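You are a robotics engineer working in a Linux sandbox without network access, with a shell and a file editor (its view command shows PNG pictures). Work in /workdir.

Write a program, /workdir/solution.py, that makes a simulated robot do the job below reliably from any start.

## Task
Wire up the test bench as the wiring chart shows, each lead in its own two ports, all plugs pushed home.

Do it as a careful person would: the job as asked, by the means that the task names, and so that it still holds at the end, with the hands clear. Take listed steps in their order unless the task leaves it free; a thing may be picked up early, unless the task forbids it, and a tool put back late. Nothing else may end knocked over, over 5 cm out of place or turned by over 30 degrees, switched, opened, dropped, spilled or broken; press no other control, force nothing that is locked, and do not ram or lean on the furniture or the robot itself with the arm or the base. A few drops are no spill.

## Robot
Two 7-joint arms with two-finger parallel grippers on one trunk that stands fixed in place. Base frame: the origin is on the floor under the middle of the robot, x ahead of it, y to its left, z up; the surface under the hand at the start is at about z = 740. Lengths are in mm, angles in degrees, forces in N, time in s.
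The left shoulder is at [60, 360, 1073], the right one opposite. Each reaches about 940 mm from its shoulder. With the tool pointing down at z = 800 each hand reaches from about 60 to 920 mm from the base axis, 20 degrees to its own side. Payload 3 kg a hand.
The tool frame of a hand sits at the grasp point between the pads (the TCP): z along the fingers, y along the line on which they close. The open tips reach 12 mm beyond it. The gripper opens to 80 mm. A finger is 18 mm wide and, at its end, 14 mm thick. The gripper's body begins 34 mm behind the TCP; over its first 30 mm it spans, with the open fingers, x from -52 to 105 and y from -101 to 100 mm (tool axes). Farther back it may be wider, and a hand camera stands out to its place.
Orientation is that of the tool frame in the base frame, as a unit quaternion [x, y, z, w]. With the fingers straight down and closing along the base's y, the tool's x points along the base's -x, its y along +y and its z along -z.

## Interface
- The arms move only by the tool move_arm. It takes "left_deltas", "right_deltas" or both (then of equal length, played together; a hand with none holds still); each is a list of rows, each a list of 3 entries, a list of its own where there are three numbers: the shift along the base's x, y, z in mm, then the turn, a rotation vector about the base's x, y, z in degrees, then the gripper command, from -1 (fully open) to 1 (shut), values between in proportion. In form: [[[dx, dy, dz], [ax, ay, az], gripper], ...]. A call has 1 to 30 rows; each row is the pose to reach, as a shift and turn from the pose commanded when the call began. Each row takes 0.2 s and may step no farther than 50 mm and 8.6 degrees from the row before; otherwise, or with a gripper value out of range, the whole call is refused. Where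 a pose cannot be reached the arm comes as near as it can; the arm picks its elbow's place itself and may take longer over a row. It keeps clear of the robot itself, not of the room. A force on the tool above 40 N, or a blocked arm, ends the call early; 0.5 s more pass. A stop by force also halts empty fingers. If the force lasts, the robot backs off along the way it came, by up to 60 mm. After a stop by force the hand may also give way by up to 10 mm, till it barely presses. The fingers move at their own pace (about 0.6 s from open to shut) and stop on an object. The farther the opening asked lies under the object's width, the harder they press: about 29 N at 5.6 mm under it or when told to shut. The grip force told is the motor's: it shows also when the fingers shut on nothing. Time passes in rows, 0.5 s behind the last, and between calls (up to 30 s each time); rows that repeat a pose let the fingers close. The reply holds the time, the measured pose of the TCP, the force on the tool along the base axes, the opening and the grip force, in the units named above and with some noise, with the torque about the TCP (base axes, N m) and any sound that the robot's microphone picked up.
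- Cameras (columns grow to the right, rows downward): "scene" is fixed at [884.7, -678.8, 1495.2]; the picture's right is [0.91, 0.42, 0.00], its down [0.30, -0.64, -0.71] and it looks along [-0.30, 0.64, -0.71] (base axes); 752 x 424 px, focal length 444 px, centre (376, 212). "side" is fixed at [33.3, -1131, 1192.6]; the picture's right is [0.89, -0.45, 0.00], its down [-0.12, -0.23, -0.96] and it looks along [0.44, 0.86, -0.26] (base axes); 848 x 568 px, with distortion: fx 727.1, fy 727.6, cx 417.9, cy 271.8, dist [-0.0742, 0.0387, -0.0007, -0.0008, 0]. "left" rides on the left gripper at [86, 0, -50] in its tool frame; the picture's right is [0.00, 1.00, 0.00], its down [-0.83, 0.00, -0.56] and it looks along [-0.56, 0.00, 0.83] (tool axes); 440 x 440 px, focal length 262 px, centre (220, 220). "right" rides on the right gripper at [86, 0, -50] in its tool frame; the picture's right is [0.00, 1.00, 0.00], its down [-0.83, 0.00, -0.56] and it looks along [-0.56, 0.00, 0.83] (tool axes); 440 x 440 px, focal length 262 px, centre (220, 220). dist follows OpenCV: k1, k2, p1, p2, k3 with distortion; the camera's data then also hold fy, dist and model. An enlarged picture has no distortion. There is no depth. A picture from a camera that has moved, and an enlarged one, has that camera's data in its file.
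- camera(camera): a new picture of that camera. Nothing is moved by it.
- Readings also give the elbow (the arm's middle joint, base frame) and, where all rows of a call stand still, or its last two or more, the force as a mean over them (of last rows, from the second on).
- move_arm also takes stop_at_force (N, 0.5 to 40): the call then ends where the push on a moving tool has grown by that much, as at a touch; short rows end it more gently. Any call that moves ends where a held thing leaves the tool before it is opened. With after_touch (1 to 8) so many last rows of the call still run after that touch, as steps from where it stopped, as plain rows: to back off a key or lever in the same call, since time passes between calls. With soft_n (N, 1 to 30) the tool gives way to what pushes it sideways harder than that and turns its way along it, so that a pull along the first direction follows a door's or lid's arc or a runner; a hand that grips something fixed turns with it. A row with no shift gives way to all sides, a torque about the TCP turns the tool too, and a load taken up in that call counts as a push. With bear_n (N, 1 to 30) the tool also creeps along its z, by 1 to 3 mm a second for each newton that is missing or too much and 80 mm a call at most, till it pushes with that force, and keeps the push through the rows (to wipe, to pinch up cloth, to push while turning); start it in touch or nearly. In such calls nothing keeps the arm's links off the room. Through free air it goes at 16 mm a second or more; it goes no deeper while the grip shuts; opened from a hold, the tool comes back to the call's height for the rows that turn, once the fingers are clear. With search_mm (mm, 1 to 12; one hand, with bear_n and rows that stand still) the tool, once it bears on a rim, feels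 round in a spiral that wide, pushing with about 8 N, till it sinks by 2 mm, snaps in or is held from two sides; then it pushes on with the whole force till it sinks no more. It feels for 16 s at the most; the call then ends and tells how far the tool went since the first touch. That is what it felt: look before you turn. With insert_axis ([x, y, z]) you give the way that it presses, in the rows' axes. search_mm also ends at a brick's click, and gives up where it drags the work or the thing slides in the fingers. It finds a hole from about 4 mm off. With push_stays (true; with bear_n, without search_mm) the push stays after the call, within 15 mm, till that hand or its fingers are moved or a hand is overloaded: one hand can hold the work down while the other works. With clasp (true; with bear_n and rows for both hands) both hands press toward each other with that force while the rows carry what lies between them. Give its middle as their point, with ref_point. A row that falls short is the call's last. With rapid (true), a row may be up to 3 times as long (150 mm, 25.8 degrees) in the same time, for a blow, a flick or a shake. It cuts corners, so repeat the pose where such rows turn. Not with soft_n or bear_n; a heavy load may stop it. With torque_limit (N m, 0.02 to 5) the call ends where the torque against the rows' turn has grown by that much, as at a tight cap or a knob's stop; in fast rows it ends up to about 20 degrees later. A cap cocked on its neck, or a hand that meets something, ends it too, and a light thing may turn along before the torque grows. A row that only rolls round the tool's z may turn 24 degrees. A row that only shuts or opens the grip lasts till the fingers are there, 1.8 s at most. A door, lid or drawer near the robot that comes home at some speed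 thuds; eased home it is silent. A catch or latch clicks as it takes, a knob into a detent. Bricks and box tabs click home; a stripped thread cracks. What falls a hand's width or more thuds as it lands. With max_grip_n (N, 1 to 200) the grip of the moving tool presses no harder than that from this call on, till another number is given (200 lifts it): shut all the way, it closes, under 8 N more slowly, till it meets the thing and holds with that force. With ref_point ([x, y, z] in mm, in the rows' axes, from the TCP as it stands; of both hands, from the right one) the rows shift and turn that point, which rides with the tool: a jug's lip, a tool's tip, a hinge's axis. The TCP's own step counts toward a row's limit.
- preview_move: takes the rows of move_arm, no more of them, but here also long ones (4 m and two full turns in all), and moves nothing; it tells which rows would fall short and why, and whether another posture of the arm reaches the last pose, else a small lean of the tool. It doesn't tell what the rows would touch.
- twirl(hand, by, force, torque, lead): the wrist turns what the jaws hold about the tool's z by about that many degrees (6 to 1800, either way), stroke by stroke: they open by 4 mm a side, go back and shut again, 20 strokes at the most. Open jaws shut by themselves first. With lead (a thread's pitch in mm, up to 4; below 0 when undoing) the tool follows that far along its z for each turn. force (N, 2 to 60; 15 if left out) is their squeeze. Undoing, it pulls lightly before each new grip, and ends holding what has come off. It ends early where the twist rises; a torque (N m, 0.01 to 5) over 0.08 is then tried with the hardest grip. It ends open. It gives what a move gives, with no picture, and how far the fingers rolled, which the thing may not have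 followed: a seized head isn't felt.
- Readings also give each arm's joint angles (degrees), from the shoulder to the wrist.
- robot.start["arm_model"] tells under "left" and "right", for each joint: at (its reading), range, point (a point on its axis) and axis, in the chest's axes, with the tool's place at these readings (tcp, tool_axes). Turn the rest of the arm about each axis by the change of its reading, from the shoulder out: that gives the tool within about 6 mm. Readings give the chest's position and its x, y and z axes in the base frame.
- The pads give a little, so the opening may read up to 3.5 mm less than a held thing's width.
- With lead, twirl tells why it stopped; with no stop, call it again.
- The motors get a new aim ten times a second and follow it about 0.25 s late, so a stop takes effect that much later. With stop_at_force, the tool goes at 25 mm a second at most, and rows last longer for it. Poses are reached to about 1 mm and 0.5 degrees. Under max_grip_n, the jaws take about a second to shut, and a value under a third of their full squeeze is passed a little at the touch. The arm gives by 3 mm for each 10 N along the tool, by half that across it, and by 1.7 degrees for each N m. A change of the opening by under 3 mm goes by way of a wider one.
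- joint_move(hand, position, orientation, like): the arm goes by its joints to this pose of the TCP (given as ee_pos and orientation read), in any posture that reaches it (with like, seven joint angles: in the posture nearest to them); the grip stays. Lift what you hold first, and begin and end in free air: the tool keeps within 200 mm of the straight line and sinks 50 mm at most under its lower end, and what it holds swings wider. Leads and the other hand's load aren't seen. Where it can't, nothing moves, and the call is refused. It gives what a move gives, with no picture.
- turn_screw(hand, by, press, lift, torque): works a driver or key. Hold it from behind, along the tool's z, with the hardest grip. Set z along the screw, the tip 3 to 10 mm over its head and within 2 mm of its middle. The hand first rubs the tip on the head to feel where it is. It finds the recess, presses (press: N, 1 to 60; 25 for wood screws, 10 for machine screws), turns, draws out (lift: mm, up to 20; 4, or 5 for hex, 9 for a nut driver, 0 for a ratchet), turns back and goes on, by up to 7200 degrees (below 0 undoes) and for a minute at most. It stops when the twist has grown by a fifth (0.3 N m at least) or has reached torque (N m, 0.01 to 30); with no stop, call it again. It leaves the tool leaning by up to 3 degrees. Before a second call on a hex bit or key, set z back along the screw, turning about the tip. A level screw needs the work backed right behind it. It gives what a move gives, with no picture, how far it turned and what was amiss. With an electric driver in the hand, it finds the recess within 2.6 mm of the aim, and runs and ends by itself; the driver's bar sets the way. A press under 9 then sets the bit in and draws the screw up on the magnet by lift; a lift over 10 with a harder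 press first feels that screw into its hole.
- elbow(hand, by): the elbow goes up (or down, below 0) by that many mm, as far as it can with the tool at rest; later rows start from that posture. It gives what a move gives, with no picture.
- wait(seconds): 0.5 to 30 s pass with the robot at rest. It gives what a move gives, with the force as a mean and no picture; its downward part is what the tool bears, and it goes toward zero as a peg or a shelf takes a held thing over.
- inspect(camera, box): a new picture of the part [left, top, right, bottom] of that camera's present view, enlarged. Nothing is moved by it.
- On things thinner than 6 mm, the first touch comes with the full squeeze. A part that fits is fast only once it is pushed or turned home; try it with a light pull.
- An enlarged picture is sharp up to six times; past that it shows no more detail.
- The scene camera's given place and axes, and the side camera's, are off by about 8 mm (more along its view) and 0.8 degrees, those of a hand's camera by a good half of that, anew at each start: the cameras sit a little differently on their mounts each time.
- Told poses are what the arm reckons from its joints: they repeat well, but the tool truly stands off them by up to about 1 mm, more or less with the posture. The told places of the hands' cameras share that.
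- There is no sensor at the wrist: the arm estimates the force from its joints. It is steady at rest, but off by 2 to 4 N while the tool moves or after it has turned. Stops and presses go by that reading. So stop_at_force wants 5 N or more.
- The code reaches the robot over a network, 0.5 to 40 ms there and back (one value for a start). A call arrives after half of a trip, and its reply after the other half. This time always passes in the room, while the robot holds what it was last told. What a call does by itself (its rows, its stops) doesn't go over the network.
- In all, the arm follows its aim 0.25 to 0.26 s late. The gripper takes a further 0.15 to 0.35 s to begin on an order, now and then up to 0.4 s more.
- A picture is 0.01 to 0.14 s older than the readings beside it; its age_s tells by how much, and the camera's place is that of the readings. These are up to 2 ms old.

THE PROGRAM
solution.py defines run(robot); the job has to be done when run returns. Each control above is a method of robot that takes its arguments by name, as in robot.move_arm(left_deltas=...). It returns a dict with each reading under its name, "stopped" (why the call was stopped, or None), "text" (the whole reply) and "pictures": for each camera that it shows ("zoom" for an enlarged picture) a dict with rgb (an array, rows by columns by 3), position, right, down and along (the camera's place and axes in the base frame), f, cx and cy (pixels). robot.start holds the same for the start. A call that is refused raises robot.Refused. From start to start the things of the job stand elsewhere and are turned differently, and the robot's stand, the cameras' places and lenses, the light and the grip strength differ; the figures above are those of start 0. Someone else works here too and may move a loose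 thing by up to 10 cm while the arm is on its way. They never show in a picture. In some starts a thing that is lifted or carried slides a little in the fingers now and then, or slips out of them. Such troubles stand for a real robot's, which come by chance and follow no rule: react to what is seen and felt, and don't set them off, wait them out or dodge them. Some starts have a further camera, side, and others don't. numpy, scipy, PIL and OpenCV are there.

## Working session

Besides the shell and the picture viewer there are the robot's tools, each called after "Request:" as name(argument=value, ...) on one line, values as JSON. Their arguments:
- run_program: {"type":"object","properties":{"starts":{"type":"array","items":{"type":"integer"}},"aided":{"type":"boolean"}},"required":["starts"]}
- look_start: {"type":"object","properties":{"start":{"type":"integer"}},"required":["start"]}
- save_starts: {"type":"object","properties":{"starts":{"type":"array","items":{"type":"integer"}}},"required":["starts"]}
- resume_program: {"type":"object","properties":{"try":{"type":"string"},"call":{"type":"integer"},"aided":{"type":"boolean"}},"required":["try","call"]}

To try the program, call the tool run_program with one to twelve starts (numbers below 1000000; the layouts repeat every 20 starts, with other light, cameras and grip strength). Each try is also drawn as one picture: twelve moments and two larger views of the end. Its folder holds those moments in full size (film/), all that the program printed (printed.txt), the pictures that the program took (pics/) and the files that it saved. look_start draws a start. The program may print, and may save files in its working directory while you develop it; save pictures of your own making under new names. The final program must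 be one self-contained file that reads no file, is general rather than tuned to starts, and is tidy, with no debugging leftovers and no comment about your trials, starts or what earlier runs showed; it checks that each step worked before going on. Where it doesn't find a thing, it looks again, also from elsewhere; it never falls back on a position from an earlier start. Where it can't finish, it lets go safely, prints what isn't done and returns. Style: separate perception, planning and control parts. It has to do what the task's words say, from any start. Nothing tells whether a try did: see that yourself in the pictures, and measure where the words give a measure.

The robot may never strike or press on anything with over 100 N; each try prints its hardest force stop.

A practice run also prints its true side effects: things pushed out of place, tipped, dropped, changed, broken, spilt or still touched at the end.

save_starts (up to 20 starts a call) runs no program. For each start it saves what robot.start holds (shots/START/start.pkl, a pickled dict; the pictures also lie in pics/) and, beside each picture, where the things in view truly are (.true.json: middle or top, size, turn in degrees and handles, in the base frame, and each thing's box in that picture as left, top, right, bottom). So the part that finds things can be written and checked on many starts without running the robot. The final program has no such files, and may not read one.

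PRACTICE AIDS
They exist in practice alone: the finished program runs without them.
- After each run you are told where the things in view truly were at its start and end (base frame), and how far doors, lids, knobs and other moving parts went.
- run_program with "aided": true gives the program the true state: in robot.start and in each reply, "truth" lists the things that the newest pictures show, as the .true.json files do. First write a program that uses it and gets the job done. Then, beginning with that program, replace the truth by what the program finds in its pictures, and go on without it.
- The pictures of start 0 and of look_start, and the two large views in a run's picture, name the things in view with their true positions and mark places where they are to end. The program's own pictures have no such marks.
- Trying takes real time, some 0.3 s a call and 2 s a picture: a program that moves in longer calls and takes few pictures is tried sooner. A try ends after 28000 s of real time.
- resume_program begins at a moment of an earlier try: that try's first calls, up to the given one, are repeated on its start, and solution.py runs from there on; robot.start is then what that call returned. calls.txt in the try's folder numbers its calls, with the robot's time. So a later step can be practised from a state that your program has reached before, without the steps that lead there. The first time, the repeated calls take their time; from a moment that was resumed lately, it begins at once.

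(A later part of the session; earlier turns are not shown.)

```bash
cd /workdir && cat parts/c_bench.py parts/d_plugs.py
```

```text
# ----------------------------------------------------------------------------------------------
# Perception: the devices
# ----------------------------------------------------------------------------------------------

# A device's frame has its origin under the middle of its front, x into it, y left, z as the base.
# A face is its plane ("front", or the height of a top), its extent and its paint, back to front:
# ("rect", colour, y, half width, from, to) or ("disc", colour, y, middle, radius).
DARK, GREY, LIGHT, MAT = (35, 35, 35), (65, 68, 68), (195, 195, 185), (100, 135, 113)
RED, BLUE, YELLOW = (170, 50, 42), (55, 85, 165), (205, 175, 50)


def socket(colour, inner, y):
    return [("disc", colour, y, 770, 7.5), ("disc", inner, y, 770, 4.6), ("disc", DARK, y, 770, 2.3)]


def usb_socket(y):
    return [("rect", (120, 125, 120), y, 7.5, 765.2, 772.8), ("rect", DARK, y, 6.3, 766.4, 771.6),
            ("rect", (110, 115, 110), y, 1.6, 780.5, 787.5)]


def phone(colour, y):
    return [("rect", colour, y, 30, 0, 130), ("rect", DARK, y, 27.3, 3, 127),
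            ("rect", (230, 230, 220), y, 18.7, 49, 92), ("rect", (160, 160, 155), y, 11, 57, 84)]


@dataclass
class Device:
    name: str
    hand: str
    row_y: float
    plane: object
    extent: tuple
    paint: list
    solids: list
    ports: list


DEVICES = [
    Device("supply", "left", 300, "front", (42, 750, 858),
           [("rect", LIGHT, 0, 47, 740, 862), ("rect", (45, 70, 50), 0, 35, 833, 854),
            ("disc", GREY, 32, 817, 8), ("disc", GREY, -32, 817, 8)]
           + socket(DARK, LIGHT, 20) + socket(RED, LIGHT, -20),
           [((0, -48, 740), (140, 48, 863)), ((-13, -41, 811), (0, 41, 829))],
           [("supply -", "banana", (0, 20, 770)), ("supply +", "banana", (0, -20, 770))]),
    Device("tester", "left", 120, "front", (82, 752, 780),
           [("rect", GREY, 0, 88, 740, 797)] + socket(DARK, (90, 92, 92), 68)
           + socket(RED, (90, 92, 92), 30) + socket(BLUE, (90, 92, 92), -30)
           + socket(YELLOW, (90, 92, 92), -68),
           [((0, -89, 740), (90, 89, 798)), ((35, -60, 798), (82, 60, 809))],
           [("tester IN-", "banana", (0, 68, 770)), ("tester IN+", "banana", (0, 30, 770)),
            ("tester LO", "banana", (0, -30, 770)), ("tester HI", "banana", (0, -68, 770))]),
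    Device("meter", "left", -50, 772.0, (39, -13, 142),
           [("rect", YELLOW, 0, 40, -14, 143), ("rect", BLUE, 0, 34.5, -9.5, 138),
            ("rect", (175, 185, 160), 0, 28, 98, 130), ("disc", GREY, 0, 61, 20.5),
            ("disc", (115, 160, 215), 16, 11, 8.5), ("disc", YELLOW, -16, 11, 8.5),
            ("disc", DARK, 16, 11, 2.3), ("disc", DARK, -16, 11, 2.3)],
           [((-18, -42, 740), (145, 42, 772.5)), ((39, -22, 772), (83, 22, 788))],
           [("meter COM", "banana", (11, 16, 772)), ("meter V", "banana", (11, -16, 772))]),
    Device("charger", "right", -190, "front", (55, 756, 790),
           [("rect", (45, 50, 48), 0, 59, 740, 793)] + usb_socket(38) + usb_socket(0) + usb_socket(-38),
           [((0, -60, 740), (70, 60, 795))],
           [("charger 1", "usb-a", (0, 38, 769)), ("charger 2", "usb-a", (0, 0, 769)),
            ("charger 3", "usb-a", (0, -38, 769))]),
    Device("phones", "right", -390, 773.5, (100, 0, 100),
           [("rect", (160, 158, 148), 0, 105, -10, 140)] + phone((200, 145, 160), 70)
           + phone((50, 130, 135), 0) + phone((195, 175, 100), -70),
           [((0, -107, 740), (145, 107, 777))],
           [("phone A", "usb-c", (0, 70, 769)), ("phone B", "usb-c", (0, 0, 769)),
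            ("phone C", "usb-c", (0, -70, 769))])]


@dataclass
class Frame:
    """A place on the table and a turn about the vertical."""
    origin: np.ndarray
    yaw: float

    def to_base(self, points):
        return np.asarray(points, float) @ turn("z", self.yaw).T + self.origin

    def to_local(self, points):
        return (np.asarray(points, float) - self.origin) @ turn("z", self.yaw)


def fill_hull(image, pixels, value=1):
    hull = cv2.convexHull(np.round(np.clip(pixels, -4000, 4000) * 16).astype(np.int32))
    cv2.fillConvexPoly(image, hull, value, shift=4)


def open_area(view):
    """1 where the picture shows the room, 0 where it shows the hand."""
    area = np.ones(view.rgb.shape[:2], np.float32)
    half = view.width / 2
    pieces = [corners((-52, -104, -55), (24, 104, -32))]
    for side in (-1, 1):
        pad = corners((-10, half - 1, -5), (10.5, half + 16, 13.5))
        stem = np.r_[corners((-11, half + 6, -6), (12, half + 18, -2)),
                     corners((-16, half + 12, -36), (16, half + 42, -30))]
        pieces += [pad * vec(1, side, 1), stem * vec(1, side, 1)]
    for piece in pieces:
        fill_hull(area, view.project(piece @ view.tool.T + view.tcp), 0)
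    return area


def face_grid(device, step, margin=(0, 0)):
    """Points that cover a device's face (device frame), with their two coordinates in it."""
    half, low, high = device.extent
    across, along = np.meshgrid(np.arange(-half - margin[1] * step, half + margin[1] * step + 1e-6, step),
                                np.arange(low - margin[0] * step, high + margin[0] * step + 1e-6, step))
    if device.plane == "front":
        return np.stack([0 * across, across, along], -1), across, along
    return np.stack([along, across, 0 * across + device.plane], -1), across, along


def face_template(device, step):
    _, across, along = face_grid(device, step)
    canvas = np.zeros(across.shape + (3,), np.float32)
    for shape, colour, y, *size in device.paint:
        if shape == "rect":
            inside = np.minimum(size[0] - np.abs(across - y), np.minimum(along - size[1], size[2] - along))
        else:
            inside = size[1] - np.hypot(across - y, along - size[0])
        canvas += np.clip(inside / step + 0.5, 0, 1)[..., None] * (colour - canvas)
    return canvas


def band_pass(image, valid, step):
    def blur(sigma):
        weight = cv2.GaussianBlur(valid, (0, 0), sigma)[..., None]
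        return cv2.GaussianBlur(image * valid[..., None], (0, 0), sigma) / np.maximum(weight, 1e-3)
    return ((blur(1.2) - blur(9.0 / step)) * valid[..., None]).astype(np.float32)


def match_device(view, device, guess, reach, step):
    """(score, frame) of the best match of a device's face within reach (x, y) of a guess."""
    margin = np.round(vec(*reach) / step).astype(int)
    points = guess.to_base(face_grid(device, step, margin)[0])
    valid = (view.sample(points, open_area(view)) > 0.99).astype(np.float32)
    seen = band_pass(view.sample(points).astype(np.float32), valid, step)
    template = face_template(device, step)
    template = band_pass(template, np.ones(template.shape[:2], np.float32), step)
    energy = cv2.matchTemplate((seen ** 2).sum(2), np.ones(template.shape[:2], np.float32), cv2.TM_CCORR)
    score = (cv2.matchTemplate(seen, template, cv2.TM_CCORR)
             / np.sqrt((np.maximum(energy, 0) + template.size) * (template ** 2).sum()))
    peak = np.array(np.unravel_index(score.argmax(), score.shape))
    along, across = (peak - margin) * step
    port = np.mean([place for _, _, place in device.ports], axis=0)
    if device.plane != "front":
        return float(score.max()), Frame(guess.to_base((along, across, 0)), guess.yaw)
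    ray = guess.to_base(port + (0, across, along)) - view.eye
    found = view.eye + ray * (port[2] - view.eye[2]) / ray[2]
    return float(score.max()), Frame(guess.origin + found - guess.to_base(port), guess.yaw)


def find_row(view):
    """The frame of the row of devices, from the meter's face; None if that isn't in view."""
    meter = next(device for device in DEVICES if device.name == "meter")
    ahead = view.eye + view.axes[:, 2] * (meter.plane - view.eye[2]) / view.axes[2, 2]
    matches = [match_device(view, meter, Frame(ahead * vec(1, 1, 0), yaw), (300, 340), 2.0)
               for yaw in range(-12, 13, 3)]
    score, frame = max(matches, key=lambda match: match[0])
    matches = [match_device(view, meter, Frame(frame.origin, frame.yaw + change), (12, 12), 1.0)
               for change in np.arange(-2, 2.1, 0.5)]
    score, frame = max(matches, key=lambda match: match[0])
    return Frame(frame.to_base((0, -meter.row_y, 0)), frame.yaw) if score > 0.55 else None


# ----------------------------------------------------------------------------------------------
# Perception: leads and plugs
# ----------------------------------------------------------------------------------------------

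@dataclass
class Shape:
    """A plug: its body, the metal ahead of it, the relief behind it, and the opening it is held at."""
    length: float
    width: float
    height: float
    metal: float
    relief: float
    held: float
    round: bool = False


CABLE = 3.6
SHAPES = {"banana": Shape(26.0, 11.0, 11.0, 13.0, 9.5, 9.7, True),
          "usb-a": Shape(26.0, 16.0, 8.0, 9.0, 8.0, 15.0),
          "usb-c": Shape(22.0, 12.4, 6.6, 6.3, 8.0, 11.2),
          "cable": Shape(18.0, CABLE, CABLE, 0.0, 0.0, 2.5, True)}

# How a lead differs from the mat: log red/green, log blue/green and log green.
TINTS = {"black": (0.25, 0.12, -0.88), "red": (1.33, 0.0, -0.76), "blue": (-0.17, 0.64, -0.34),
         "yellow": (0.43, -1.0, 0.26), "white": (0.28, 0.08, 0.44), "green": (-0.42, -0.48, -0.1),
         "orange": (0.9, -0.62, -0.14)}
COLOURS = list(TINTS)
KINDS = {colour: ("banana", "banana") if colour in COLOURS[:4] else ("usb-a", "usb-c") for colour in COLOURS}


@dataclass(eq=False)
class Plug:
    """A plug, or a stretch of cable: its middle and the way it points."""
    colour: str
    kind: str
    centre: np.ndarray
    yaw: float
    score: float = 0.0
    area: float = 0.0

    @property
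    def shape(self):
        return SHAPES[self.kind]

    def outline(self):
        """Points along the plug, from its tip to the end of its relief."""
        half = self.shape.length / 2
        return self.centre + np.linspace(half + self.shape.metal, -half - self.shape.relief, 9)[:, None] * heading(self.yaw)


class TopMap:
    """A picture laid flat on a level, with how much of each lead's colour every cell has."""

    def __init__(self, view, low, high, step, level, hidden=()):
        self.view, self.low, self.step, self.level = view, vec(*low[:2]), step, level
        x, y = np.meshgrid(np.arange(low[0], high[0], step), np.arange(low[1], high[1], step), indexing="ij")
        self.points = np.stack([x, y, 0 * x + level], -1)
        area = open_area(view)
        for solid in hidden:
            fill_hull(area, view.project(solid), 0)
        self.valid = view.sample(self.points, area) > 0.99
        self.rgb = view.sample(self.points)
        ratio = np.log((self.rgb + 8.0) / (self._background() + 8.0))
        weights = vec(1.0, 1.0, 0.55)
        seen = np.stack([ratio[..., 0] - ratio[..., 1], ratio[..., 2] - ratio[..., 1], ratio[..., 1]], -1) * weights
        tints = np.array(list(TINTS.values())) * weights
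        amount = np.clip(seen @ tints.T / (tints ** 2).sum(1), 0, 1.45)
        misfit = amount ** 2 * (tints ** 2).sum(1) - 2 * amount * (seen @ tints.T)
        best = misfit.argmin(-1)
        self.share = {}
        for k, colour in enumerate(COLOURS):
            shadow = 0.4 if colour == "black" else 0.15
            share = np.clip((amount[..., k] - shadow) / (0.9 - shadow), 0, 1)
            self.share[colour] = (share * (best == k) * self.valid).astype(np.float32)
        self._drop_seams()

    def _drop_seams(self):
        """Long straight dark strips are gaps between tables, not leads."""
        strip = np.ones((int(70 / self.step) | 1, int(6 / self.step) | 1), np.uint8)
        dark = (self.share["black"] > 0.7).astype(np.uint8)
        seams = cv2.morphologyEx(dark, cv2.MORPH_OPEN, strip, borderValue=0)
        self.restrict(cv2.dilate(seams, np.ones((int(30 / self.step) | 1, int(6 / self.step) | 1), np.uint8)) == 0)

    def _background(self):
        stride = max(1, int(round(2.0 / self.step)))
        nearest = ndimage.distance_transform_edt(~self.valid[::stride, ::stride], return_indices=True)[1]
        small = self.rgb[::stride, ::stride][tuple(nearest)]
        if self.valid.any():
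            small[~self.valid[::stride, ::stride]] = np.median(self.rgb[self.valid], axis=0)
        small = cv2.GaussianBlur(cv2.medianBlur(np.ascontiguousarray(small), 31), (0, 0), 2)
        return cv2.resize(small, self.rgb.shape[1::-1], interpolation=cv2.INTER_LINEAR).astype(np.float32)

    def cell(self, points):
        """(column, row) where the camera sees these points on the map."""
        ray = np.asarray(points, float) - self.view.eye
        flat = self.view.eye[:2] + ray[..., :2] * (self.level - self.view.eye[2]) / ray[..., 2:]
        return ((flat - self.low) / self.step)[..., ::-1]

    def restrict(self, inside):
        self.valid &= inside
        for share in self.share.values():
            share *= inside

    def shows(self, points, margin):
        """Whether the map shows each of these places and the margin round it."""
        seen = ndimage.minimum_filter(self.valid, int(2 * margin / self.step) + 1, mode="constant")
        return ndimage.map_coordinates(seen, ((points[:, :2] - self.low) / self.step).T, order=0)

    def lead_points(self):
        """For each colour, the square mm that show its lead."""
        stride = int(round(1.0 / self.step))
        points = {}
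        for colour in COLOURS:
            labels = ndimage.label(self.share[colour][::stride, ::stride] > 0.45)[0]
            points[colour] = self.points[::stride, ::stride][(labels > 0) & (np.bincount(labels.ravel())[labels] > 25)]
        return points

    def others(self, colour):
        return sum(share for name, share in self.share.items() if name != colour)


@functools.lru_cache(None)
def plug_filter(kind, yaw):
    """On a 1 mm map, answers 1 to a body with a cable behind it and nothing beside or ahead of it."""
    x, y = np.mgrid[-32:33, -32:33]
    ahead, side = heading(yaw), heading(yaw + 90)
    along, across = x * ahead[0] + y * ahead[1], np.abs(x * side[0] + y * side[1])
    half, wide = SHAPES[kind].length / 2, SHAPES[kind].width / 2
    zones = [(0.4, (np.abs(along) < half - 1) & (across < wide - 3)),
             (0.4, (np.abs(along) < half - 1) & (across >= wide - 3) & (across < wide - 0.5)),
             (0.2, (along < -half - 2) & (along > -half - 18) & (across < 2)),
             (-0.4, (np.abs(along) < half) & (across > wide + 1.5) & (across < wide + 5)),
             (-0.5, (along > half + 3) & (along < half + 10) & (across < wide - 1)),
             (-0.3, (along < -half - 5) & (along > -half - 18) & (across > 4.5) & (across < wide + 2))]
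    return sum(weight * zone / zone.sum() for weight, zone in zones).astype(np.float32)


def plug_solids(kind):
    """Corner points of a plug's body, relief and first length of cable (plug frame)."""
    shape = SHAPES[kind]
    angles = np.radians(np.arange(0, 360, 22.5))

    def ring(x, diameter):
        return np.c_[0 * angles + x, diameter / 2 * np.cos(angles), diameter / 2 * np.sin(angles)]
    half = vec(shape.length, shape.width, shape.height) / 2
    body = np.r_[ring(half[0], shape.width), ring(-half[0], shape.width)] if shape.round else corners(-half, half)
    end = -half[0] - shape.relief
    return [body, np.r_[ring(-half[0], min(8.0, shape.height - 1)), ring(end, 5.0)],
            np.r_[ring(end, CABLE), ring(end - 4, CABLE)]]


def cut_out(image, cell, reach):
    """The square of an image round a (column, row) cell, 0 beyond the image."""
    shift = np.float32([[1, 0, reach - cell[0]], [0, 1, reach - cell[1]]])
    return cv2.warpAffine(image.astype(np.float32), shift, (2 * reach + 1,) * 2, flags=cv2.INTER_NEAREST)


def fit_outline(top, plug, reach, turns, shown=0.75):
    """Shifts and turns a plug until its silhouette covers its colour, and scores the overlap.

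    The score falls where less than the part `shown` of the silhouette is in view.
    """
    size, slack = int(40 / top.step), int(reach / top.step)
    anchor = np.round(top.cell(plug.centre)).astype(int)
    share, valid = (cut_out(image, anchor, size + slack)
                    for image in (top.share[plug.colour], top.valid & (top.others(plug.colour) < 0.4)))
    evidence, yaws = (share - 0.45) * valid, plug.yaw + np.asarray(turns, float)
    masks, tops = np.zeros((2, len(yaws), 2 * size + 1, 2 * size + 1), np.uint8)
    for (k, yaw), solid in itertools.product(enumerate(yaws), plug_solids(plug.kind)):
        cells = top.cell(Frame(plug.centre, yaw).to_base(solid)) - anchor + size
        fill_hull(masks[k], cells)
        fill_hull(tops[k], cells[solid[:, 2] > -0.1])
    gains = correlate(evidence, tops) + correlate(np.maximum(evidence, 0), masks > tops)
    gains = ndimage.gaussian_filter(gains, (0, 0.7 / top.step, 0.7 / top.step))
    k, row, column = np.unravel_index(gains.argmax(), gains.shape)
    mask = masks[k]
    share, valid = (image[row:row + len(mask), column:column + len(mask)] for image in (share, valid))
    near, far = (cv2.dilate(mask, np.ones((int(gap / top.step) | 1,) * 2, np.uint8)) for gap in (3, 11))
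    rim = (far - near) * valid
    score = ((share * mask).sum() / max((valid * mask).sum(), shown * mask.sum())
             - (share * rim).sum() / max(rim.sum(), 1))
    scale = (plug.centre[2] - top.view.eye[2]) / (top.level - top.view.eye[2])
    offset = (vec(row, column) - slack) * top.step * scale
    return Plug(plug.colour, plug.kind, plug.centre + np.r_[offset, 0], wrap(yaws[k]), float(score),
                float(gains.max()) * top.step ** 2)


def thick_spots(share):
    """Cells of a 1 mm map where a colour is thicker than a cable."""
    solid = cv2.GaussianBlur(share, (0, 0), 3.5, borderType=cv2.BORDER_CONSTANT)
    peaks = np.argwhere((solid == ndimage.maximum_filter(solid, 13)) & (solid > max(0.4, 0.55 * solid.max())))
    return sorted(peaks, key=lambda peak: -solid[tuple(peak)])[:6]


def find_plugs(top, colour, kinds):
    """The loose plugs of one colour that a map shows, best first, one for each of kinds at most."""
    shrink = int(round(1.0 / top.step))
    share = top.share[colour][::shrink, ::shrink]
    yaws = range(0, 360, 15)
    spots = []
    for row, column in thick_spots(share):
        patch, fits = cut_out(share, (column, row), 42), {}
        for kind in set(kinds):
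            answer = correlate(patch, np.array([plug_filter(kind, yaw) for yaw in yaws]))
            k, *place = np.unravel_index(answer.argmax(), answer.shape)
            centre = np.r_[top.low + vec(row, column) + place - 10, TABLE + SHAPES[kind].height / 2]
            fits[kind] = fit_outline(top, Plug(colour, kind, centre, yaws[k]), 5, np.arange(-12, 13, 2))
            fits[kind].score = (fits[kind].score + float(answer.max())) / 2
        spots.append((max(fits.values(), key=lambda plug: plug.area), fits))
    kept = []
    for plug, fits in sorted(spots, key=lambda spot: -spot[0].score):
        if plug.score > 0.43 and not any(overlap(plug, other) for other, _ in kept):
            kept.append((plug, fits))
    kept = kept[:len(kinds)]
    order = max(itertools.permutations(kinds, len(kept)),
                key=lambda order: sum(fits[kind].area for kind, (_, fits) in zip(order, kept)))
    return [fits[kind] for kind, (_, fits) in zip(order, kept)]


def overlap(plug, other):
    along, across, _ = Frame(other.centre, other.yaw).to_local(plug.centre)
    return abs(along) < 24 and abs(across) < 9


def merge_plugs(plugs, kinds):
    """At most one plug for each of kinds, taken in their order."""
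    left, kept = list(kinds), []
    for plug in plugs:
        if plug.kind in left:
            left.remove(plug.kind)
            kept.append(plug)
    return kept


def lead_tree(points):
    """Some of a lead's points, and the tree that joins them along the lead and over short gaps."""
    nodes = points[np.unique(np.round(points / 4), axis=0, return_index=True)[1]]
    gaps = distance_matrix(nodes, nodes)
    return nodes, csgraph.minimum_spanning_tree(gaps * (gaps < 32))


def lead_end(points, known):
    """The last stretch of a lead's points that is farthest along it from a known place, or None."""
    if len(points) < 60:
        return None
    points, tree = lead_tree(points)
    parts = csgraph.connected_components(tree, directed=False)[1]

    def farthest(start):
        along = csgraph.dijkstra(tree, directed=False, indices=start)
        end = np.where(np.isfinite(along), along, -1).argmax()
        return end, np.abs(csgraph.dijkstra(tree, directed=False, indices=end) - 30).argmin()
    main = np.flatnonzero(parts == np.bincount(parts).argmax())
    start = farthest(main[0])[0] if known is None else main[np.linalg.norm(points[main] - known, axis=1).argmin()]
    end, before = farthest(start)
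    return points[end], bearing(points[end] - points[before])


def cable_stretches(points, plug):
    """The plain stretches of a lead's cable behind a plug, each pointing the way to it."""
    if len(points) < 60:
        return []
    nodes, tree = lead_tree(points)
    straight = np.linalg.norm(nodes - plug.centre, axis=1)
    along = csgraph.dijkstra(tree, directed=False, indices=straight.argmin())
    near = nodes[(straight > 28) & (straight < 135) & (along < 1.6 * straight + 15)]
    tail, stretches = plug.outline()[-1], []
    for point in near[np.unique(np.round(near / 6), axis=0, return_index=True)[1]]:
        around = points[np.linalg.norm(points - point, axis=1) < 10, :2]
        spread, axes = np.linalg.eigh(np.cov(around.T) if len(around) > 30 else np.eye(2))
        middle = np.r_[around.mean(0), TABLE + CABLE / 2]
        yaw = bearing(axes[:, 1] * np.sign(axes[:, 1] @ (tail - middle)[:2]))
        if spread[0] < 3.2 and spread[1] > 20 and abs(wrap(yaw - bearing(tail - middle))) < 50:
            stretches.append(Plug(plug.colour, "cable", middle, yaw))
    return stretches


def seating(view, solids, port):
    """How far a port's plug stands out from home, or None if no such plug shows there."""
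    if port.upright:
        angles = np.linspace(0, 360, 12, endpoint=False)
        hole, ring = (view.sample(port.place + radius * np.array([[heading(angle) for angle in angles]])).max(-1)
                      for radius in (1.0, 7.0))
        return 0.0 if np.median(hole) > 0.4 * np.median(ring) else None
    home = port.place - SHAPES[port.kind].length / 2 * port.axes[:, 0]
    top = TopMap(view, home[:2] - 70, home[:2] + 70, 0.5, home[2], solids)
    plug = fit_outline(top, Plug(port.colour, port.kind, home, bearing(port.axes[:, 0])), 8, (-3, 0, 3), 0.35)
    out, aside, _ = (home - plug.centre) @ port.axes
    return out if plug.score > 0.4 and abs(aside) < 4 else None
```

```bash
cd /workdir && cat parts/f_plan.py
```

```text
# ----------------------------------------------------------------------------------------------
# Planning: the bench and the hand's room on it
# ----------------------------------------------------------------------------------------------

FINGER_HALF, FINGER_TIP, FINGER_THICK = 9.0, 12.4, 14.3
STANDOFF = 7.0
LEAD_LENGTH = 390.0
UPRIGHT_PLUG = np.array([[0.0, 0.0, -1.0], [0.0, -1.0, 0.0], [-1.0, 0.0, 0.0]])


@dataclass(eq=False)
class Port:
    """A socket's mouth, the axes (ahead, left, up) of a plug in it, and how work on it stands.

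    awkward: its plug can't be taken as it lies; tried: where its lead was taken to be shifted;
    flush: how far its plug seems to stand out when it has been felt to be home.
    """
    name: str
    kind: str
    device: Device
    place: np.ndarray
    axes: np.ndarray
    colour: str
    posture: str = "plain"
    filled: bool = False
    awkward: bool = False
    attempts: int = 0
    tried: list = field(default_factory=list)
    flush: float = 0.0

    @property
    def upright(self):
        return self.axes[2, 0] < -0.5

    def plug_box(self, cable=0.0):
        shape = SHAPES[self.kind]
        half = vec(0, shape.width, shape.height) / 2
        return Box(self.place, self.axes, -half - (shape.length + shape.relief + cable, 0, 0), half)


@dataclass
class Box:
    origin: np.ndarray
    axes: np.ndarray
    low: np.ndarray
    high: np.ndarray

    def distance(self, points):
        local = (points - self.origin) @ self.axes
        return np.linalg.norm(np.maximum(np.maximum(self.low - local, local - self.high), 0), axis=-1)

    def corners(self, margin=0.0):
        return corners(self.low - margin, self.high + margin) @ self.axes.T + self.origin


class Bench:
    """What is known of the bench: the devices, the ports, the chart, the leads and the loose plugs."""

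    def __init__(self, row, frames, chart, colours):
        self.row, self.frames = row, frames
        self.fixed = [Box(frames[device.name].origin, turn("z", row.yaw), vec(*low), vec(*high))
                      for device in DEVICES for low, high in device.solids]
        self.chart = Box(chart.origin + TABLE * UP, turn("z", chart.yaw) @ turn("y", CHART_LEAN),
                         vec(-8, -220, 0), vec(40, 220, 310))
        places = [(device, *port) for device in DEVICES for port in device.ports]
        self.ports = [Port(name, kind, device, frames[device.name].to_base(place),
                           turn("z", row.yaw) @ (np.eye(3) if device.plane != place[2] else UPRIGHT_PLUG), colour)
                      for (device, name, kind, place), colour in zip(places, colours)]
        for port in self.ports:
            if port.upright or not holds_for(self, port):
                port.posture = "leaning"
        self.loose = []
        self.leads = {colour: np.zeros((0, 3)) for colour in COLOURS}

    def open_ports(self):
        return [port for port in self.ports if not port.filled]

    def solids(self):
        return self.fixed + [self.chart] + [port.plug_box(6) for port in self.ports if port.filled]

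    def depth(self, point):
        """How far a point lies in front of the devices."""
        return -self.row.to_local(point)[..., 0]

    def across(self, point):
        return self.row.to_local(point)[..., 1]

    def other_end(self, colour, plug=None):
        """Where the end of a lead is that is not this plug, if that is known."""
        ends = ([port.place for port in self.ports if port.filled and port.colour == colour]
                + [other.centre for other in self.loose if other.colour == colour and other is not plug])
        return ends[0] if ends else None

    def take_in(self, view, middle, reach, step):
        """Notes the leads and loose plugs that a view shows within reach of a point."""
        hidden = ([box.corners(1.0) for box in self.fixed]
                  + [port.plug_box().corners(3.0) for port in self.ports if port.filled])
        top = TopMap(view, middle[:2] - reach, middle[:2] + reach, step, TABLE + 5, hidden)
        local = self.row.to_local(top.points)
        top.restrict((local[..., 0] < 15) & (local[..., 0] > -292) & (local[..., 1] > -590))
        for colour, points in top.lead_points().items():
            self.leads[colour] = np.r_[self.leads[colour][~top.shows(self.leads[colour], 0)], points]
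        loose = []
        for colour in COLOURS:
            kinds = [port.kind for port in self.open_ports() if port.colour == colour]
            found = find_plugs(top, colour, kinds) if kinds else []
            unseen = [plug for plug in self.loose if plug.colour == colour and not top.shows(plug.centre[None], 14)[0]]
            found = [plug for plug in found if top.shows(plug.centre[None], 14)[0]
                     or not any(overlap(plug, other) for other in unseen)]
            unseen = [plug for plug in unseen if not any(overlap(plug, other) for other in found)]
            loose += merge_plugs(sorted(found + unseen, key=lambda plug: -plug.score - 0.15 * (plug in found)), kinds)
        self.loose = loose


@dataclass
class Grasp:
    """How a plug sits in the hand.

    posture: the arm's posture; tilt: the fingers' forward lean; lead: from the TCP to the body's
    front; floor: from the fingertips to the table; gap: between each open finger and the body;
    skew: the fingers' turn from the plug as it lies, which closing takes out.
    """
    kind: str
    posture: str
    tilt: float
    lead: float
    floor: float = 1.0
    gap: float = 6.0
    skew: float = 0.0

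    @property
    def opening(self):
        return SHAPES[self.kind].width + 2 * self.gap

    def pose(self, front, axes):
        """The TCP and the tool's axes for a plug with its body's front and its axes there."""
        lean = np.radians(self.tilt)
        height = self.floor + FINGER_HALF * np.sin(lean) + FINGER_TIP * np.cos(lean) - SHAPES[self.kind].height / 2
        return front + axes @ vec(-self.lead, 0, height), axes @ tool_axes(0, self.tilt, self.posture != "plain")

    def pick_pose(self, plug):
        held = plug.centre + (plug.shape.length / 2 - self.lead) * heading(plug.yaw)
        return self.pose(held + self.lead * heading(plug.yaw + self.skew), turn("z", plug.yaw + self.skew))

    def port_pose(self, port, back=0.0):
        return self.pose(port.place - back * port.axes[:, 0], port.axes)


def box_points(low, high, step):
    """Points on the faces of a box."""
    lines = [np.linspace(a, b, max(2, int(np.ceil((b - a) / step)) + 1)) for a, b in zip(low, high)]
    points = np.array(list(itertools.product(*lines)))
    return points[((points == low) | (points == high)).any(1)]


@functools.lru_cache(None)
def hand_points(opening):
    """Points on the fingers and on the rest of the hand (tool frame)."""
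    half = opening / 2
    finger = [box_points((-FINGER_HALF, half, -5), (FINGER_HALF, half + FINGER_THICK, FINGER_TIP), 6)]
    for part in np.linspace(0.15, 1, 6):
        finger.append(box_points((-9 - 4 * part, half + 8 + 8 * part, -5 - 29 * part),
                                 (9 + 4 * part, half + 17 + 20 * part, -4 - 29 * part), 7))
    finger = np.concatenate(finger)
    body = [box_points((-21, -101, -60), (21, 101, -34), 9), box_points((-29, -101, -100), (29, 101, -66), 15),
            box_points((-52, -16, -81), (-25, 16, -45), 9), box_points((-44, -44, -240), (44, 44, -105), 22)]
    camera = vec((28, -95), (72, -67), (95, -50.5), (108, -70), (87, -84), (28, -102))
    for (a, b), y in itertools.product(zip(camera[:-1], camera[1:]), (-13, 0, 13)):
        body.append(np.insert(np.linspace(a, b, 5), 1, y, axis=1))
    return np.r_[finger, finger * vec(1, -1, 1)], np.concatenate(body)


def is_clear(solids, poses, opening):
    """Whether the hand keeps its distance from the table and the solids at all these poses."""
    for points, margin, floor in zip(hand_points(opening), (2.5, 5.0), (-1.0, 8.0)):
        for tcp, axes in poses:
            placed = points @ axes.T + tcp
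            if placed[:, 2].min() < TABLE + floor:
                return False
            for box in solids:
                if box.distance(tcp) < 250 and box.distance(placed).min() < margin:
                    return False
    return True


def raised(pose, *heights):
    return [(pose[0] + height * UP, pose[1]) for height in heights]


def viewing_pose(bench, point, height, posture):
    """Has the camera nearly over a point, with the open hand that far above the table or safely higher."""
    ahead = heading(bench.row.yaw)
    for height in range(height, height + 100, 12):
        place = vec(point[0], point[1], TABLE + height)
        pose = ((place + 5 * ahead, tool_axes(bench.row.yaw, -18)) if posture == "plain" else
                (place - 0.42 * height * ahead, tool_axes(bench.row.yaw, 42, True)))
        if is_clear(bench.solids(), raised(pose, -15, 0, 20), 80.0):
            break
    return pose


# ----------------------------------------------------------------------------------------------
# Planning: grasps and paths
# ----------------------------------------------------------------------------------------------

CROWDED = 25.0
OVER_CABLES = CABLE + 0.7


def obstacles(bench, plug):
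    """Points of the other leads, and of other plugs' bodies, round a plug or a stretch of cable."""
    frame, shape, cables = Frame(plug.centre, plug.yaw), plug.shape, []
    for colour, points in bench.leads.items():
        points = points[np.linalg.norm(points - plug.centre, axis=1) < 55]
        along, across, _ = frame.to_local(points).T
        own = np.abs(across) < shape.width / 2 + 2.5 + 0.15 * np.maximum(np.abs(along) - 10, 0)
        if colour != plug.colour:
            own &= (colour in ("white", "black")) & (np.abs(along - (shape.length + shape.metal) / 2) < shape.metal / 2 + 2)
        cables.append(points[~own])
    bodies = [Frame(other.centre, other.yaw).to_base(box_points(
        (-other.shape.length / 2 - 3, -other.shape.width / 2, 0), (other.shape.length / 2, other.shape.width / 2, 1), 2))
        for other in bench.loose if other is not plug and np.linalg.norm(other.centre - plug.centre) < 70]
    return np.concatenate(cables), np.concatenate(bodies + [np.zeros((0, 3))])


def crowding(plug, grasp, cables, bodies):
    """A measure, in square mm, of what the fingers would land on or pinch with the plug."""
    def covered(points):
        along, across, _ = np.abs(Frame(middle, plug.yaw + grasp.skew).to_local(points)).T
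        across = across[along < FINGER_HALF + 1.5]
        return (across < grasp.opening / 2 + FINGER_THICK + 1).sum(), (across < plug.shape.width / 2).sum()
    middle = grasp.pick_pose(plug)[0] + 2.4 * np.sin(2 * np.radians(grasp.tilt)) * heading(plug.yaw + grasp.skew)
    near, on_top = covered(cables)
    return float((near if grasp.floor < CABLE else 0.08 * near + 0.7 * on_top) + covered(bodies)[0])


def holds_for(bench, port):
    """The ways to hold a plug, in the port's posture, that leave the hand clear at the port."""
    if port.posture == "plain":
        ways = [(0, 13.5), (10, 14.5), (20, 16.0)]
    else:
        ways = [(45, 19.0)] if port.upright else [(40, 18.5), (45, 19.0)]
    solids = [box for box in bench.solids() if box.origin is not port.place]
    holds = [Grasp(port.kind, port.posture, *way) for way in ways]
    return [hold for hold in holds
            if is_clear(solids, approach(port, hold) + [hold.port_pose(port)], SHAPES[port.kind].width + 6)]


def approach(port, grasp):
    """The last poses of a held plug's way, from above its port down to the port's axis."""
    before = grasp.port_pose(port, SHAPES[port.kind].metal + STANDOFF + 13)
    return raised(before, 25 if port.upright else 38, 0)


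def rolled(bench, place, tilt, angles):
    """Poses of the leaning hand rolled about its fingers; half a turn stands a held plug on its tip."""
    return [(place, turn("z", bench.row.yaw) @ tool_axes(0, tilt, True) @ turn("z", -angle)) for angle in angles]


def carry_path(bench, port, grasp, start):
    """From the pick to the port's axis: up, along the devices at a safe distance, and down."""
    def out(point, depth):
        return point * vec(1, 1, 0) - max(0, depth - bench.depth(point)) * ahead + height * UP
    ahead = heading(bench.row.yaw)
    above, before = approach(port, grasp)
    height = TABLE + 125 if port.upright else above[0][2]
    lift = (start[0] + 20 * UP - 5 * ahead, start[1])
    if port.upright:
        return [lift, (out(start[0], 100), start[1]), *rolled(bench, out(above[0], 100), grasp.tilt, (0, 60, 120, 180)),
                above, before]
    for depth in (60, 80, 105):
        first, last = (out(start[0], depth), start[1]), (out(above[0], depth), above[1])
        way = [(point, axes) for point in np.linspace(first[0], last[0], 6) for axes in (first[1], last[1])]
        if is_clear(bench.solids(), way, grasp.opening):
            break
    return [lift, first, last, above, before]


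def best_grasp(bench, choices, limit):
    """Of (effort, plug, grasp) choices, the cheapest (plug, grasp) whose way down is clear, or None."""
    around = {plug: obstacles(bench, plug) for plug in {plug for _, plug, _ in choices}}
    costs = [effort + crowding(plug, grasp, *around[plug]) for effort, plug, grasp in choices]
    solids = bench.solids()
    for cost, (_, plug, grasp) in sorted(zip(costs, choices), key=lambda pair: pair[0]):
        if cost < limit and is_clear(solids, raised(grasp.pick_pose(plug), 0, 15, 30, 50, 75), grasp.opening):
            return plug, grasp
    return None


def plugging_grasp(bench, plug, port):
    """The best grasp that takes a plug straight to its port, or None."""
    askew = wrap(plug.yaw - bench.row.yaw)
    holds, choices = holds_for(bench, port), []
    for hold, more, floor, gap, skew in itertools.product(holds, (0, 3, 7), (1.0, OVER_CABLES), (6, 3.5), (0, 8, 16)):
        if abs(askew) - skew < (125 if port.posture == "plain" else 50) and (floor < CABLE or hold.tilt <= 10):
            effort = 0.1 * (hold.tilt - holds[0].tilt) + 0.4 * skew + more + 6 - gap + 3 * (floor - 1)
            choices.append((effort, plug, replace(hold, lead=hold.lead + more, floor=floor, gap=gap,
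                                                  skew=-np.sign(askew) * skew)))
    best = best_grasp(bench, choices, CROWDED)


def repetition(port, places, reach):
    """For each place, how often the port's lead has been taken within about that reach of it."""
    gaps = distance_matrix(np.asarray(places)[:, :2], np.reshape(port.tried, (-1, 3))[:, :2])
    return np.exp(-(gaps / reach) ** 2).sum(1)


def shifting_grasp(bench, plug, port):
    """The best (part, grasp) for moving a plug elsewhere, by its body or its cable, or None."""
    choices = []
    if plug.score > 0:
        for lead, floor, gap, skew in itertools.product((6, 13, 21, 28), (1.0, OVER_CABLES), (6, 3.5), (0, 15, -15)):
            effort = 0.3 * abs(skew) + 0.6 * abs(lead - 13) + 3 * (floor - 1) + 6 - gap
            choices.append((effort, plug, Grasp(plug.kind, "plain", 0, lead, floor, gap, skew)))
    for stretch, gap in itertools.product(cable_stretches(bench.leads[plug.colour], plug), (7, 4.5)):
        if bench.depth(stretch.centre) < 280:
            effort = 12 + 0.2 * np.linalg.norm(stretch.centre - plug.centre) + 7 - gap
            choices.append((effort, stretch, Grasp("cable", "plain", 0, stretch.shape.length / 2, 0.3, gap)))
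    for _, part, grasp in choices:
        if abs(wrap(part.yaw + grasp.skew - bench.row.yaw)) > 95:
            grasp.skew += 180
    choices += [(effort + 6, part, replace(grasp, tilt=20)) for effort, part, grasp in choices if part is plug]
    choices = [(effort + 45 * repetition(port, [grasp.pick_pose(part)[0]], 16)[0], part, grasp)
               for effort, part, grasp in choices]
    return best_grasp(bench, choices, np.inf)


def free_spots(bench, plug, port):
    """Places near a plug where it can lie pointing at the devices, the roomiest first."""
    spots = bench.row.to_base([(-depth, bench.across(plug.centre) + shift, plug.centre[2])
                               for depth in range(80, 211, 10) for shift in range(-140, 141, 10)])
    along, across, _ = Frame(plug.centre, plug.yaw).to_local(bench.leads[plug.colour]).T
    moving = (along > -130) & (along < 30) & (np.abs(across) < 12 - 0.25 * along)
    others = cKDTree(np.concatenate([points[~moving] if colour == plug.colour else points
                                     for colour, points in bench.leads.items()] + [np.zeros((1, 3))]))
    room = np.min([others.query(spots + step * heading(bench.row.yaw))[0] for step in (-18, 0, 18)], axis=0)
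    cost = (-np.minimum(room, 36) + 0.05 * np.linalg.norm(spots - plug.centre, axis=1) + 12 * repetition(port, spots, 25)
            + 0.04 * np.linalg.norm(spots - port.place, axis=1) + np.maximum(np.abs(bench.across(spots) + 70) - 420, 0))
    other = bench.other_end(plug.colour, plug)
    if other is not None:
        span = np.linalg.norm(spots - other, axis=1)
        cost += np.maximum(span - 250, 0) + 0.12 * np.maximum(np.abs(bench.across(spots) - bench.across(other)) - 110, 0)
    return spots[cost.argsort()]


def resting_pose(bench, plug, pose, spot):
    """Where a hand that took a plug at this pose lays it on a spot, turned toward the devices."""
    facing = wrap(bearing(pose[1][:, 1]) - bench.row.yaw) % 180 - 90
    swing = turn("z", np.clip(-wrap(plug.yaw - bench.row.yaw), -90 - facing, 90 - facing))
    tcp = spot + swing @ (pose[0] - plug.centre)
    return tcp + max(0, bench.depth(tcp) - 275) * heading(bench.row.yaw), swing @ pose[1]


def resting_path(bench, plug, port, taken_at, start):
    """The way from start to just above a free spot that keeps the hand clear and the lead slack."""
    other = bench.other_end(plug.colour, plug)
    slack = LEAD_LENGTH - 40 - np.linalg.norm(taken_at[0] - plug.centre)
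    height = max(27, start[0][2] - taken_at[0][2])
    first = (start[0] + (taken_at[0][2] + height - start[0][2]) * UP, start[1])
    for spot in free_spots(bench, plug, port)[:150:2]:
        pose = resting_pose(bench, plug, taken_at, spot)
        last, near = raised(pose, height, 16)
        if ((other is None or np.linalg.norm(pose[0] - other) < slack)
                and is_clear(bench.solids(), between(first, last, (0.25, 0.5, 0.75, 1)) + [pose], 28.0)):
            return [first, last, near]
    return [first] + raised(taken_at, height, 16)


# ----------------------------------------------------------------------------------------------
# Planning: the order of work, so that no lead comes to lie on a plug that is still loose
# ----------------------------------------------------------------------------------------------

def pair_up(bench, ports):
    """(plug, port) for these ports; a plug that isn't seen is guessed, with score 0, at its cable's end."""
    moves = []
    for colour in COLOURS:
        plugs = [plug for plug in bench.loose if plug.colour == colour]
        wanting = [port for port in ports if port.colour == colour]
        cost = np.array([(bench.across(plug.centre) - bench.across(port.place)) ** 2 + 1e6 * port.upright
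                         + 1e8 * (plug.kind != port.kind) for plug in plugs for port in wanting])
        pairs = zip(*linear_sum_assignment(cost.reshape(len(plugs), len(wanting))))
        pairs = [(plugs[i], wanting[j]) for i, j in pairs if plugs[i].kind == wanting[j].kind]
        unpaired = [port for port in wanting if all(port is not paired for _, paired in pairs)]
        end = lead_end(bench.leads[colour], bench.other_end(colour)) if unpaired else None
        if end is not None:
            pairs.append((Plug(colour, unpaired[0].kind, end[0] - 10 * heading(end[1]), end[1]), unpaired[0]))
        moves += pairs
    return moves


def lead_curve(ends):
    """Points of a springy lead that leaves its two ends, each (place, yaw of its plug), backward."""
    (first, first_yaw), (last, last_yaw) = ends
    part = np.linspace(0, 1, 60)[:, None]
    for reach in range(60, 300, 10):
        controls = (first, first - reach * heading(first_yaw), last - reach * heading(last_yaw), last)
        curve = sum(weight * part ** k * (1 - part) ** (3 - k) * control
                    for k, (weight, control) in enumerate(zip((1, 3, 3, 1), controls)))
        if np.linalg.norm(np.diff(curve[:, :2], axis=0), axis=1).sum() > LEAD_LENGTH + 45:
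            break
    return curve


def cover(points, plug, reach):
    """From 0 to 1, how closely a lead's points lie to a plug's body."""
    along, across, _ = np.abs(Frame(plug.centre, plug.yaw).to_local(points)).T
    return 1 / (1 + (np.hypot(np.maximum(along - 6, 0), across).min(initial=999) / reach) ** 4)


def lead_cover(bench, moves, colour, done):
    """How much a lead covers the plug of each move, once the done ones of its own moves are made."""
    def seated(port):
        return port.place - 15 * heading(yaw) - 50 * port.upright * heading(yaw + 90), yaw

    def ends(part):
        return ([seated(port) for port in bench.ports if port.filled and port.colour == colour]
                + [(plug.centre + part * (k in done) * (seated(port)[0] - plug.centre), yaw if k in done else plug.yaw)
                   for k, (plug, port) in enumerate(moves) if plug.colour == colour])
    yaw = bench.row.yaw
    if not done or len(ends(1)) < 2:
        return np.array([cover(bench.leads[colour], plug, 14) * (plug.colour != colour) for plug, _ in moves])
    covers = np.zeros(len(moves))
    for part, weight in ((1.0, 1.0), (0.66, 0.45), (0.33, 0.3)):
        curve = lead_curve(ends(part))
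        for k, (plug, _) in enumerate(moves):
            far = np.linalg.norm(curve[:, :2] - plug.centre[:2], axis=1) > 0
            if plug.colour == colour:
                own_end = 0 if np.allclose(curve[0], plug.centre) else len(curve) - 1
                far = np.abs(np.arange(len(curve)) - own_end) > 25
            covers[k] = max(covers[k], weight * cover(curve[far], plug, 22))
    return covers


def first_move(bench, moves, side, posture):
    """The move that begins the order in which the plugs are least covered when their turn comes."""
    count = len(moves)
    bits, states = 1 << np.arange(count), np.arange(1 << count)
    made = (states[:, None] & bits) > 0
    upright = np.array([port.upright for _, port in moves])
    costs = 0.4 * np.outer(made[:, upright].sum(1), ~upright)
    for colour in COLOURS:
        own = [k for k, (plug, _) in enumerate(moves) if plug.colour == colour]
        for flags in itertools.product((False, True), repeat=len(own)):
            done = [k for k, flag in zip(own, flags) if flag]
            costs[(made[:, own] == flags).all(1)] += lead_cover(bench, moves, colour, done)
        for k, j in itertools.permutations(own, 2):
            costs[:, k] += 9 * (upright[k] & ~made[:, j])
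    modes = [(port.device.hand, port.posture) for _, port in moves]
    change = np.array([[0.12 * (a[0] != b[0]) + 0.05 * (a[1] != b[1]) for b in modes] for a in modes + [(side, posture)]])
    rest = np.zeros((len(states), count))
    for level in reversed(range(count)):
        now = states[made.sum(1) == level]
        options = np.where(made[now], np.inf, costs[now] + 0.95 * rest[now[:, None] | bits, np.arange(count)])
        rest[now] = (options[:, None] + change[:-1]).min(2)
    doubts = [0.3 * max(port.attempts - 2, 0) + 0.3 * (plug.score == 0) for plug, port in moves]
    return moves[int((options[0] + change[-1] + doubts).argmin())]
```

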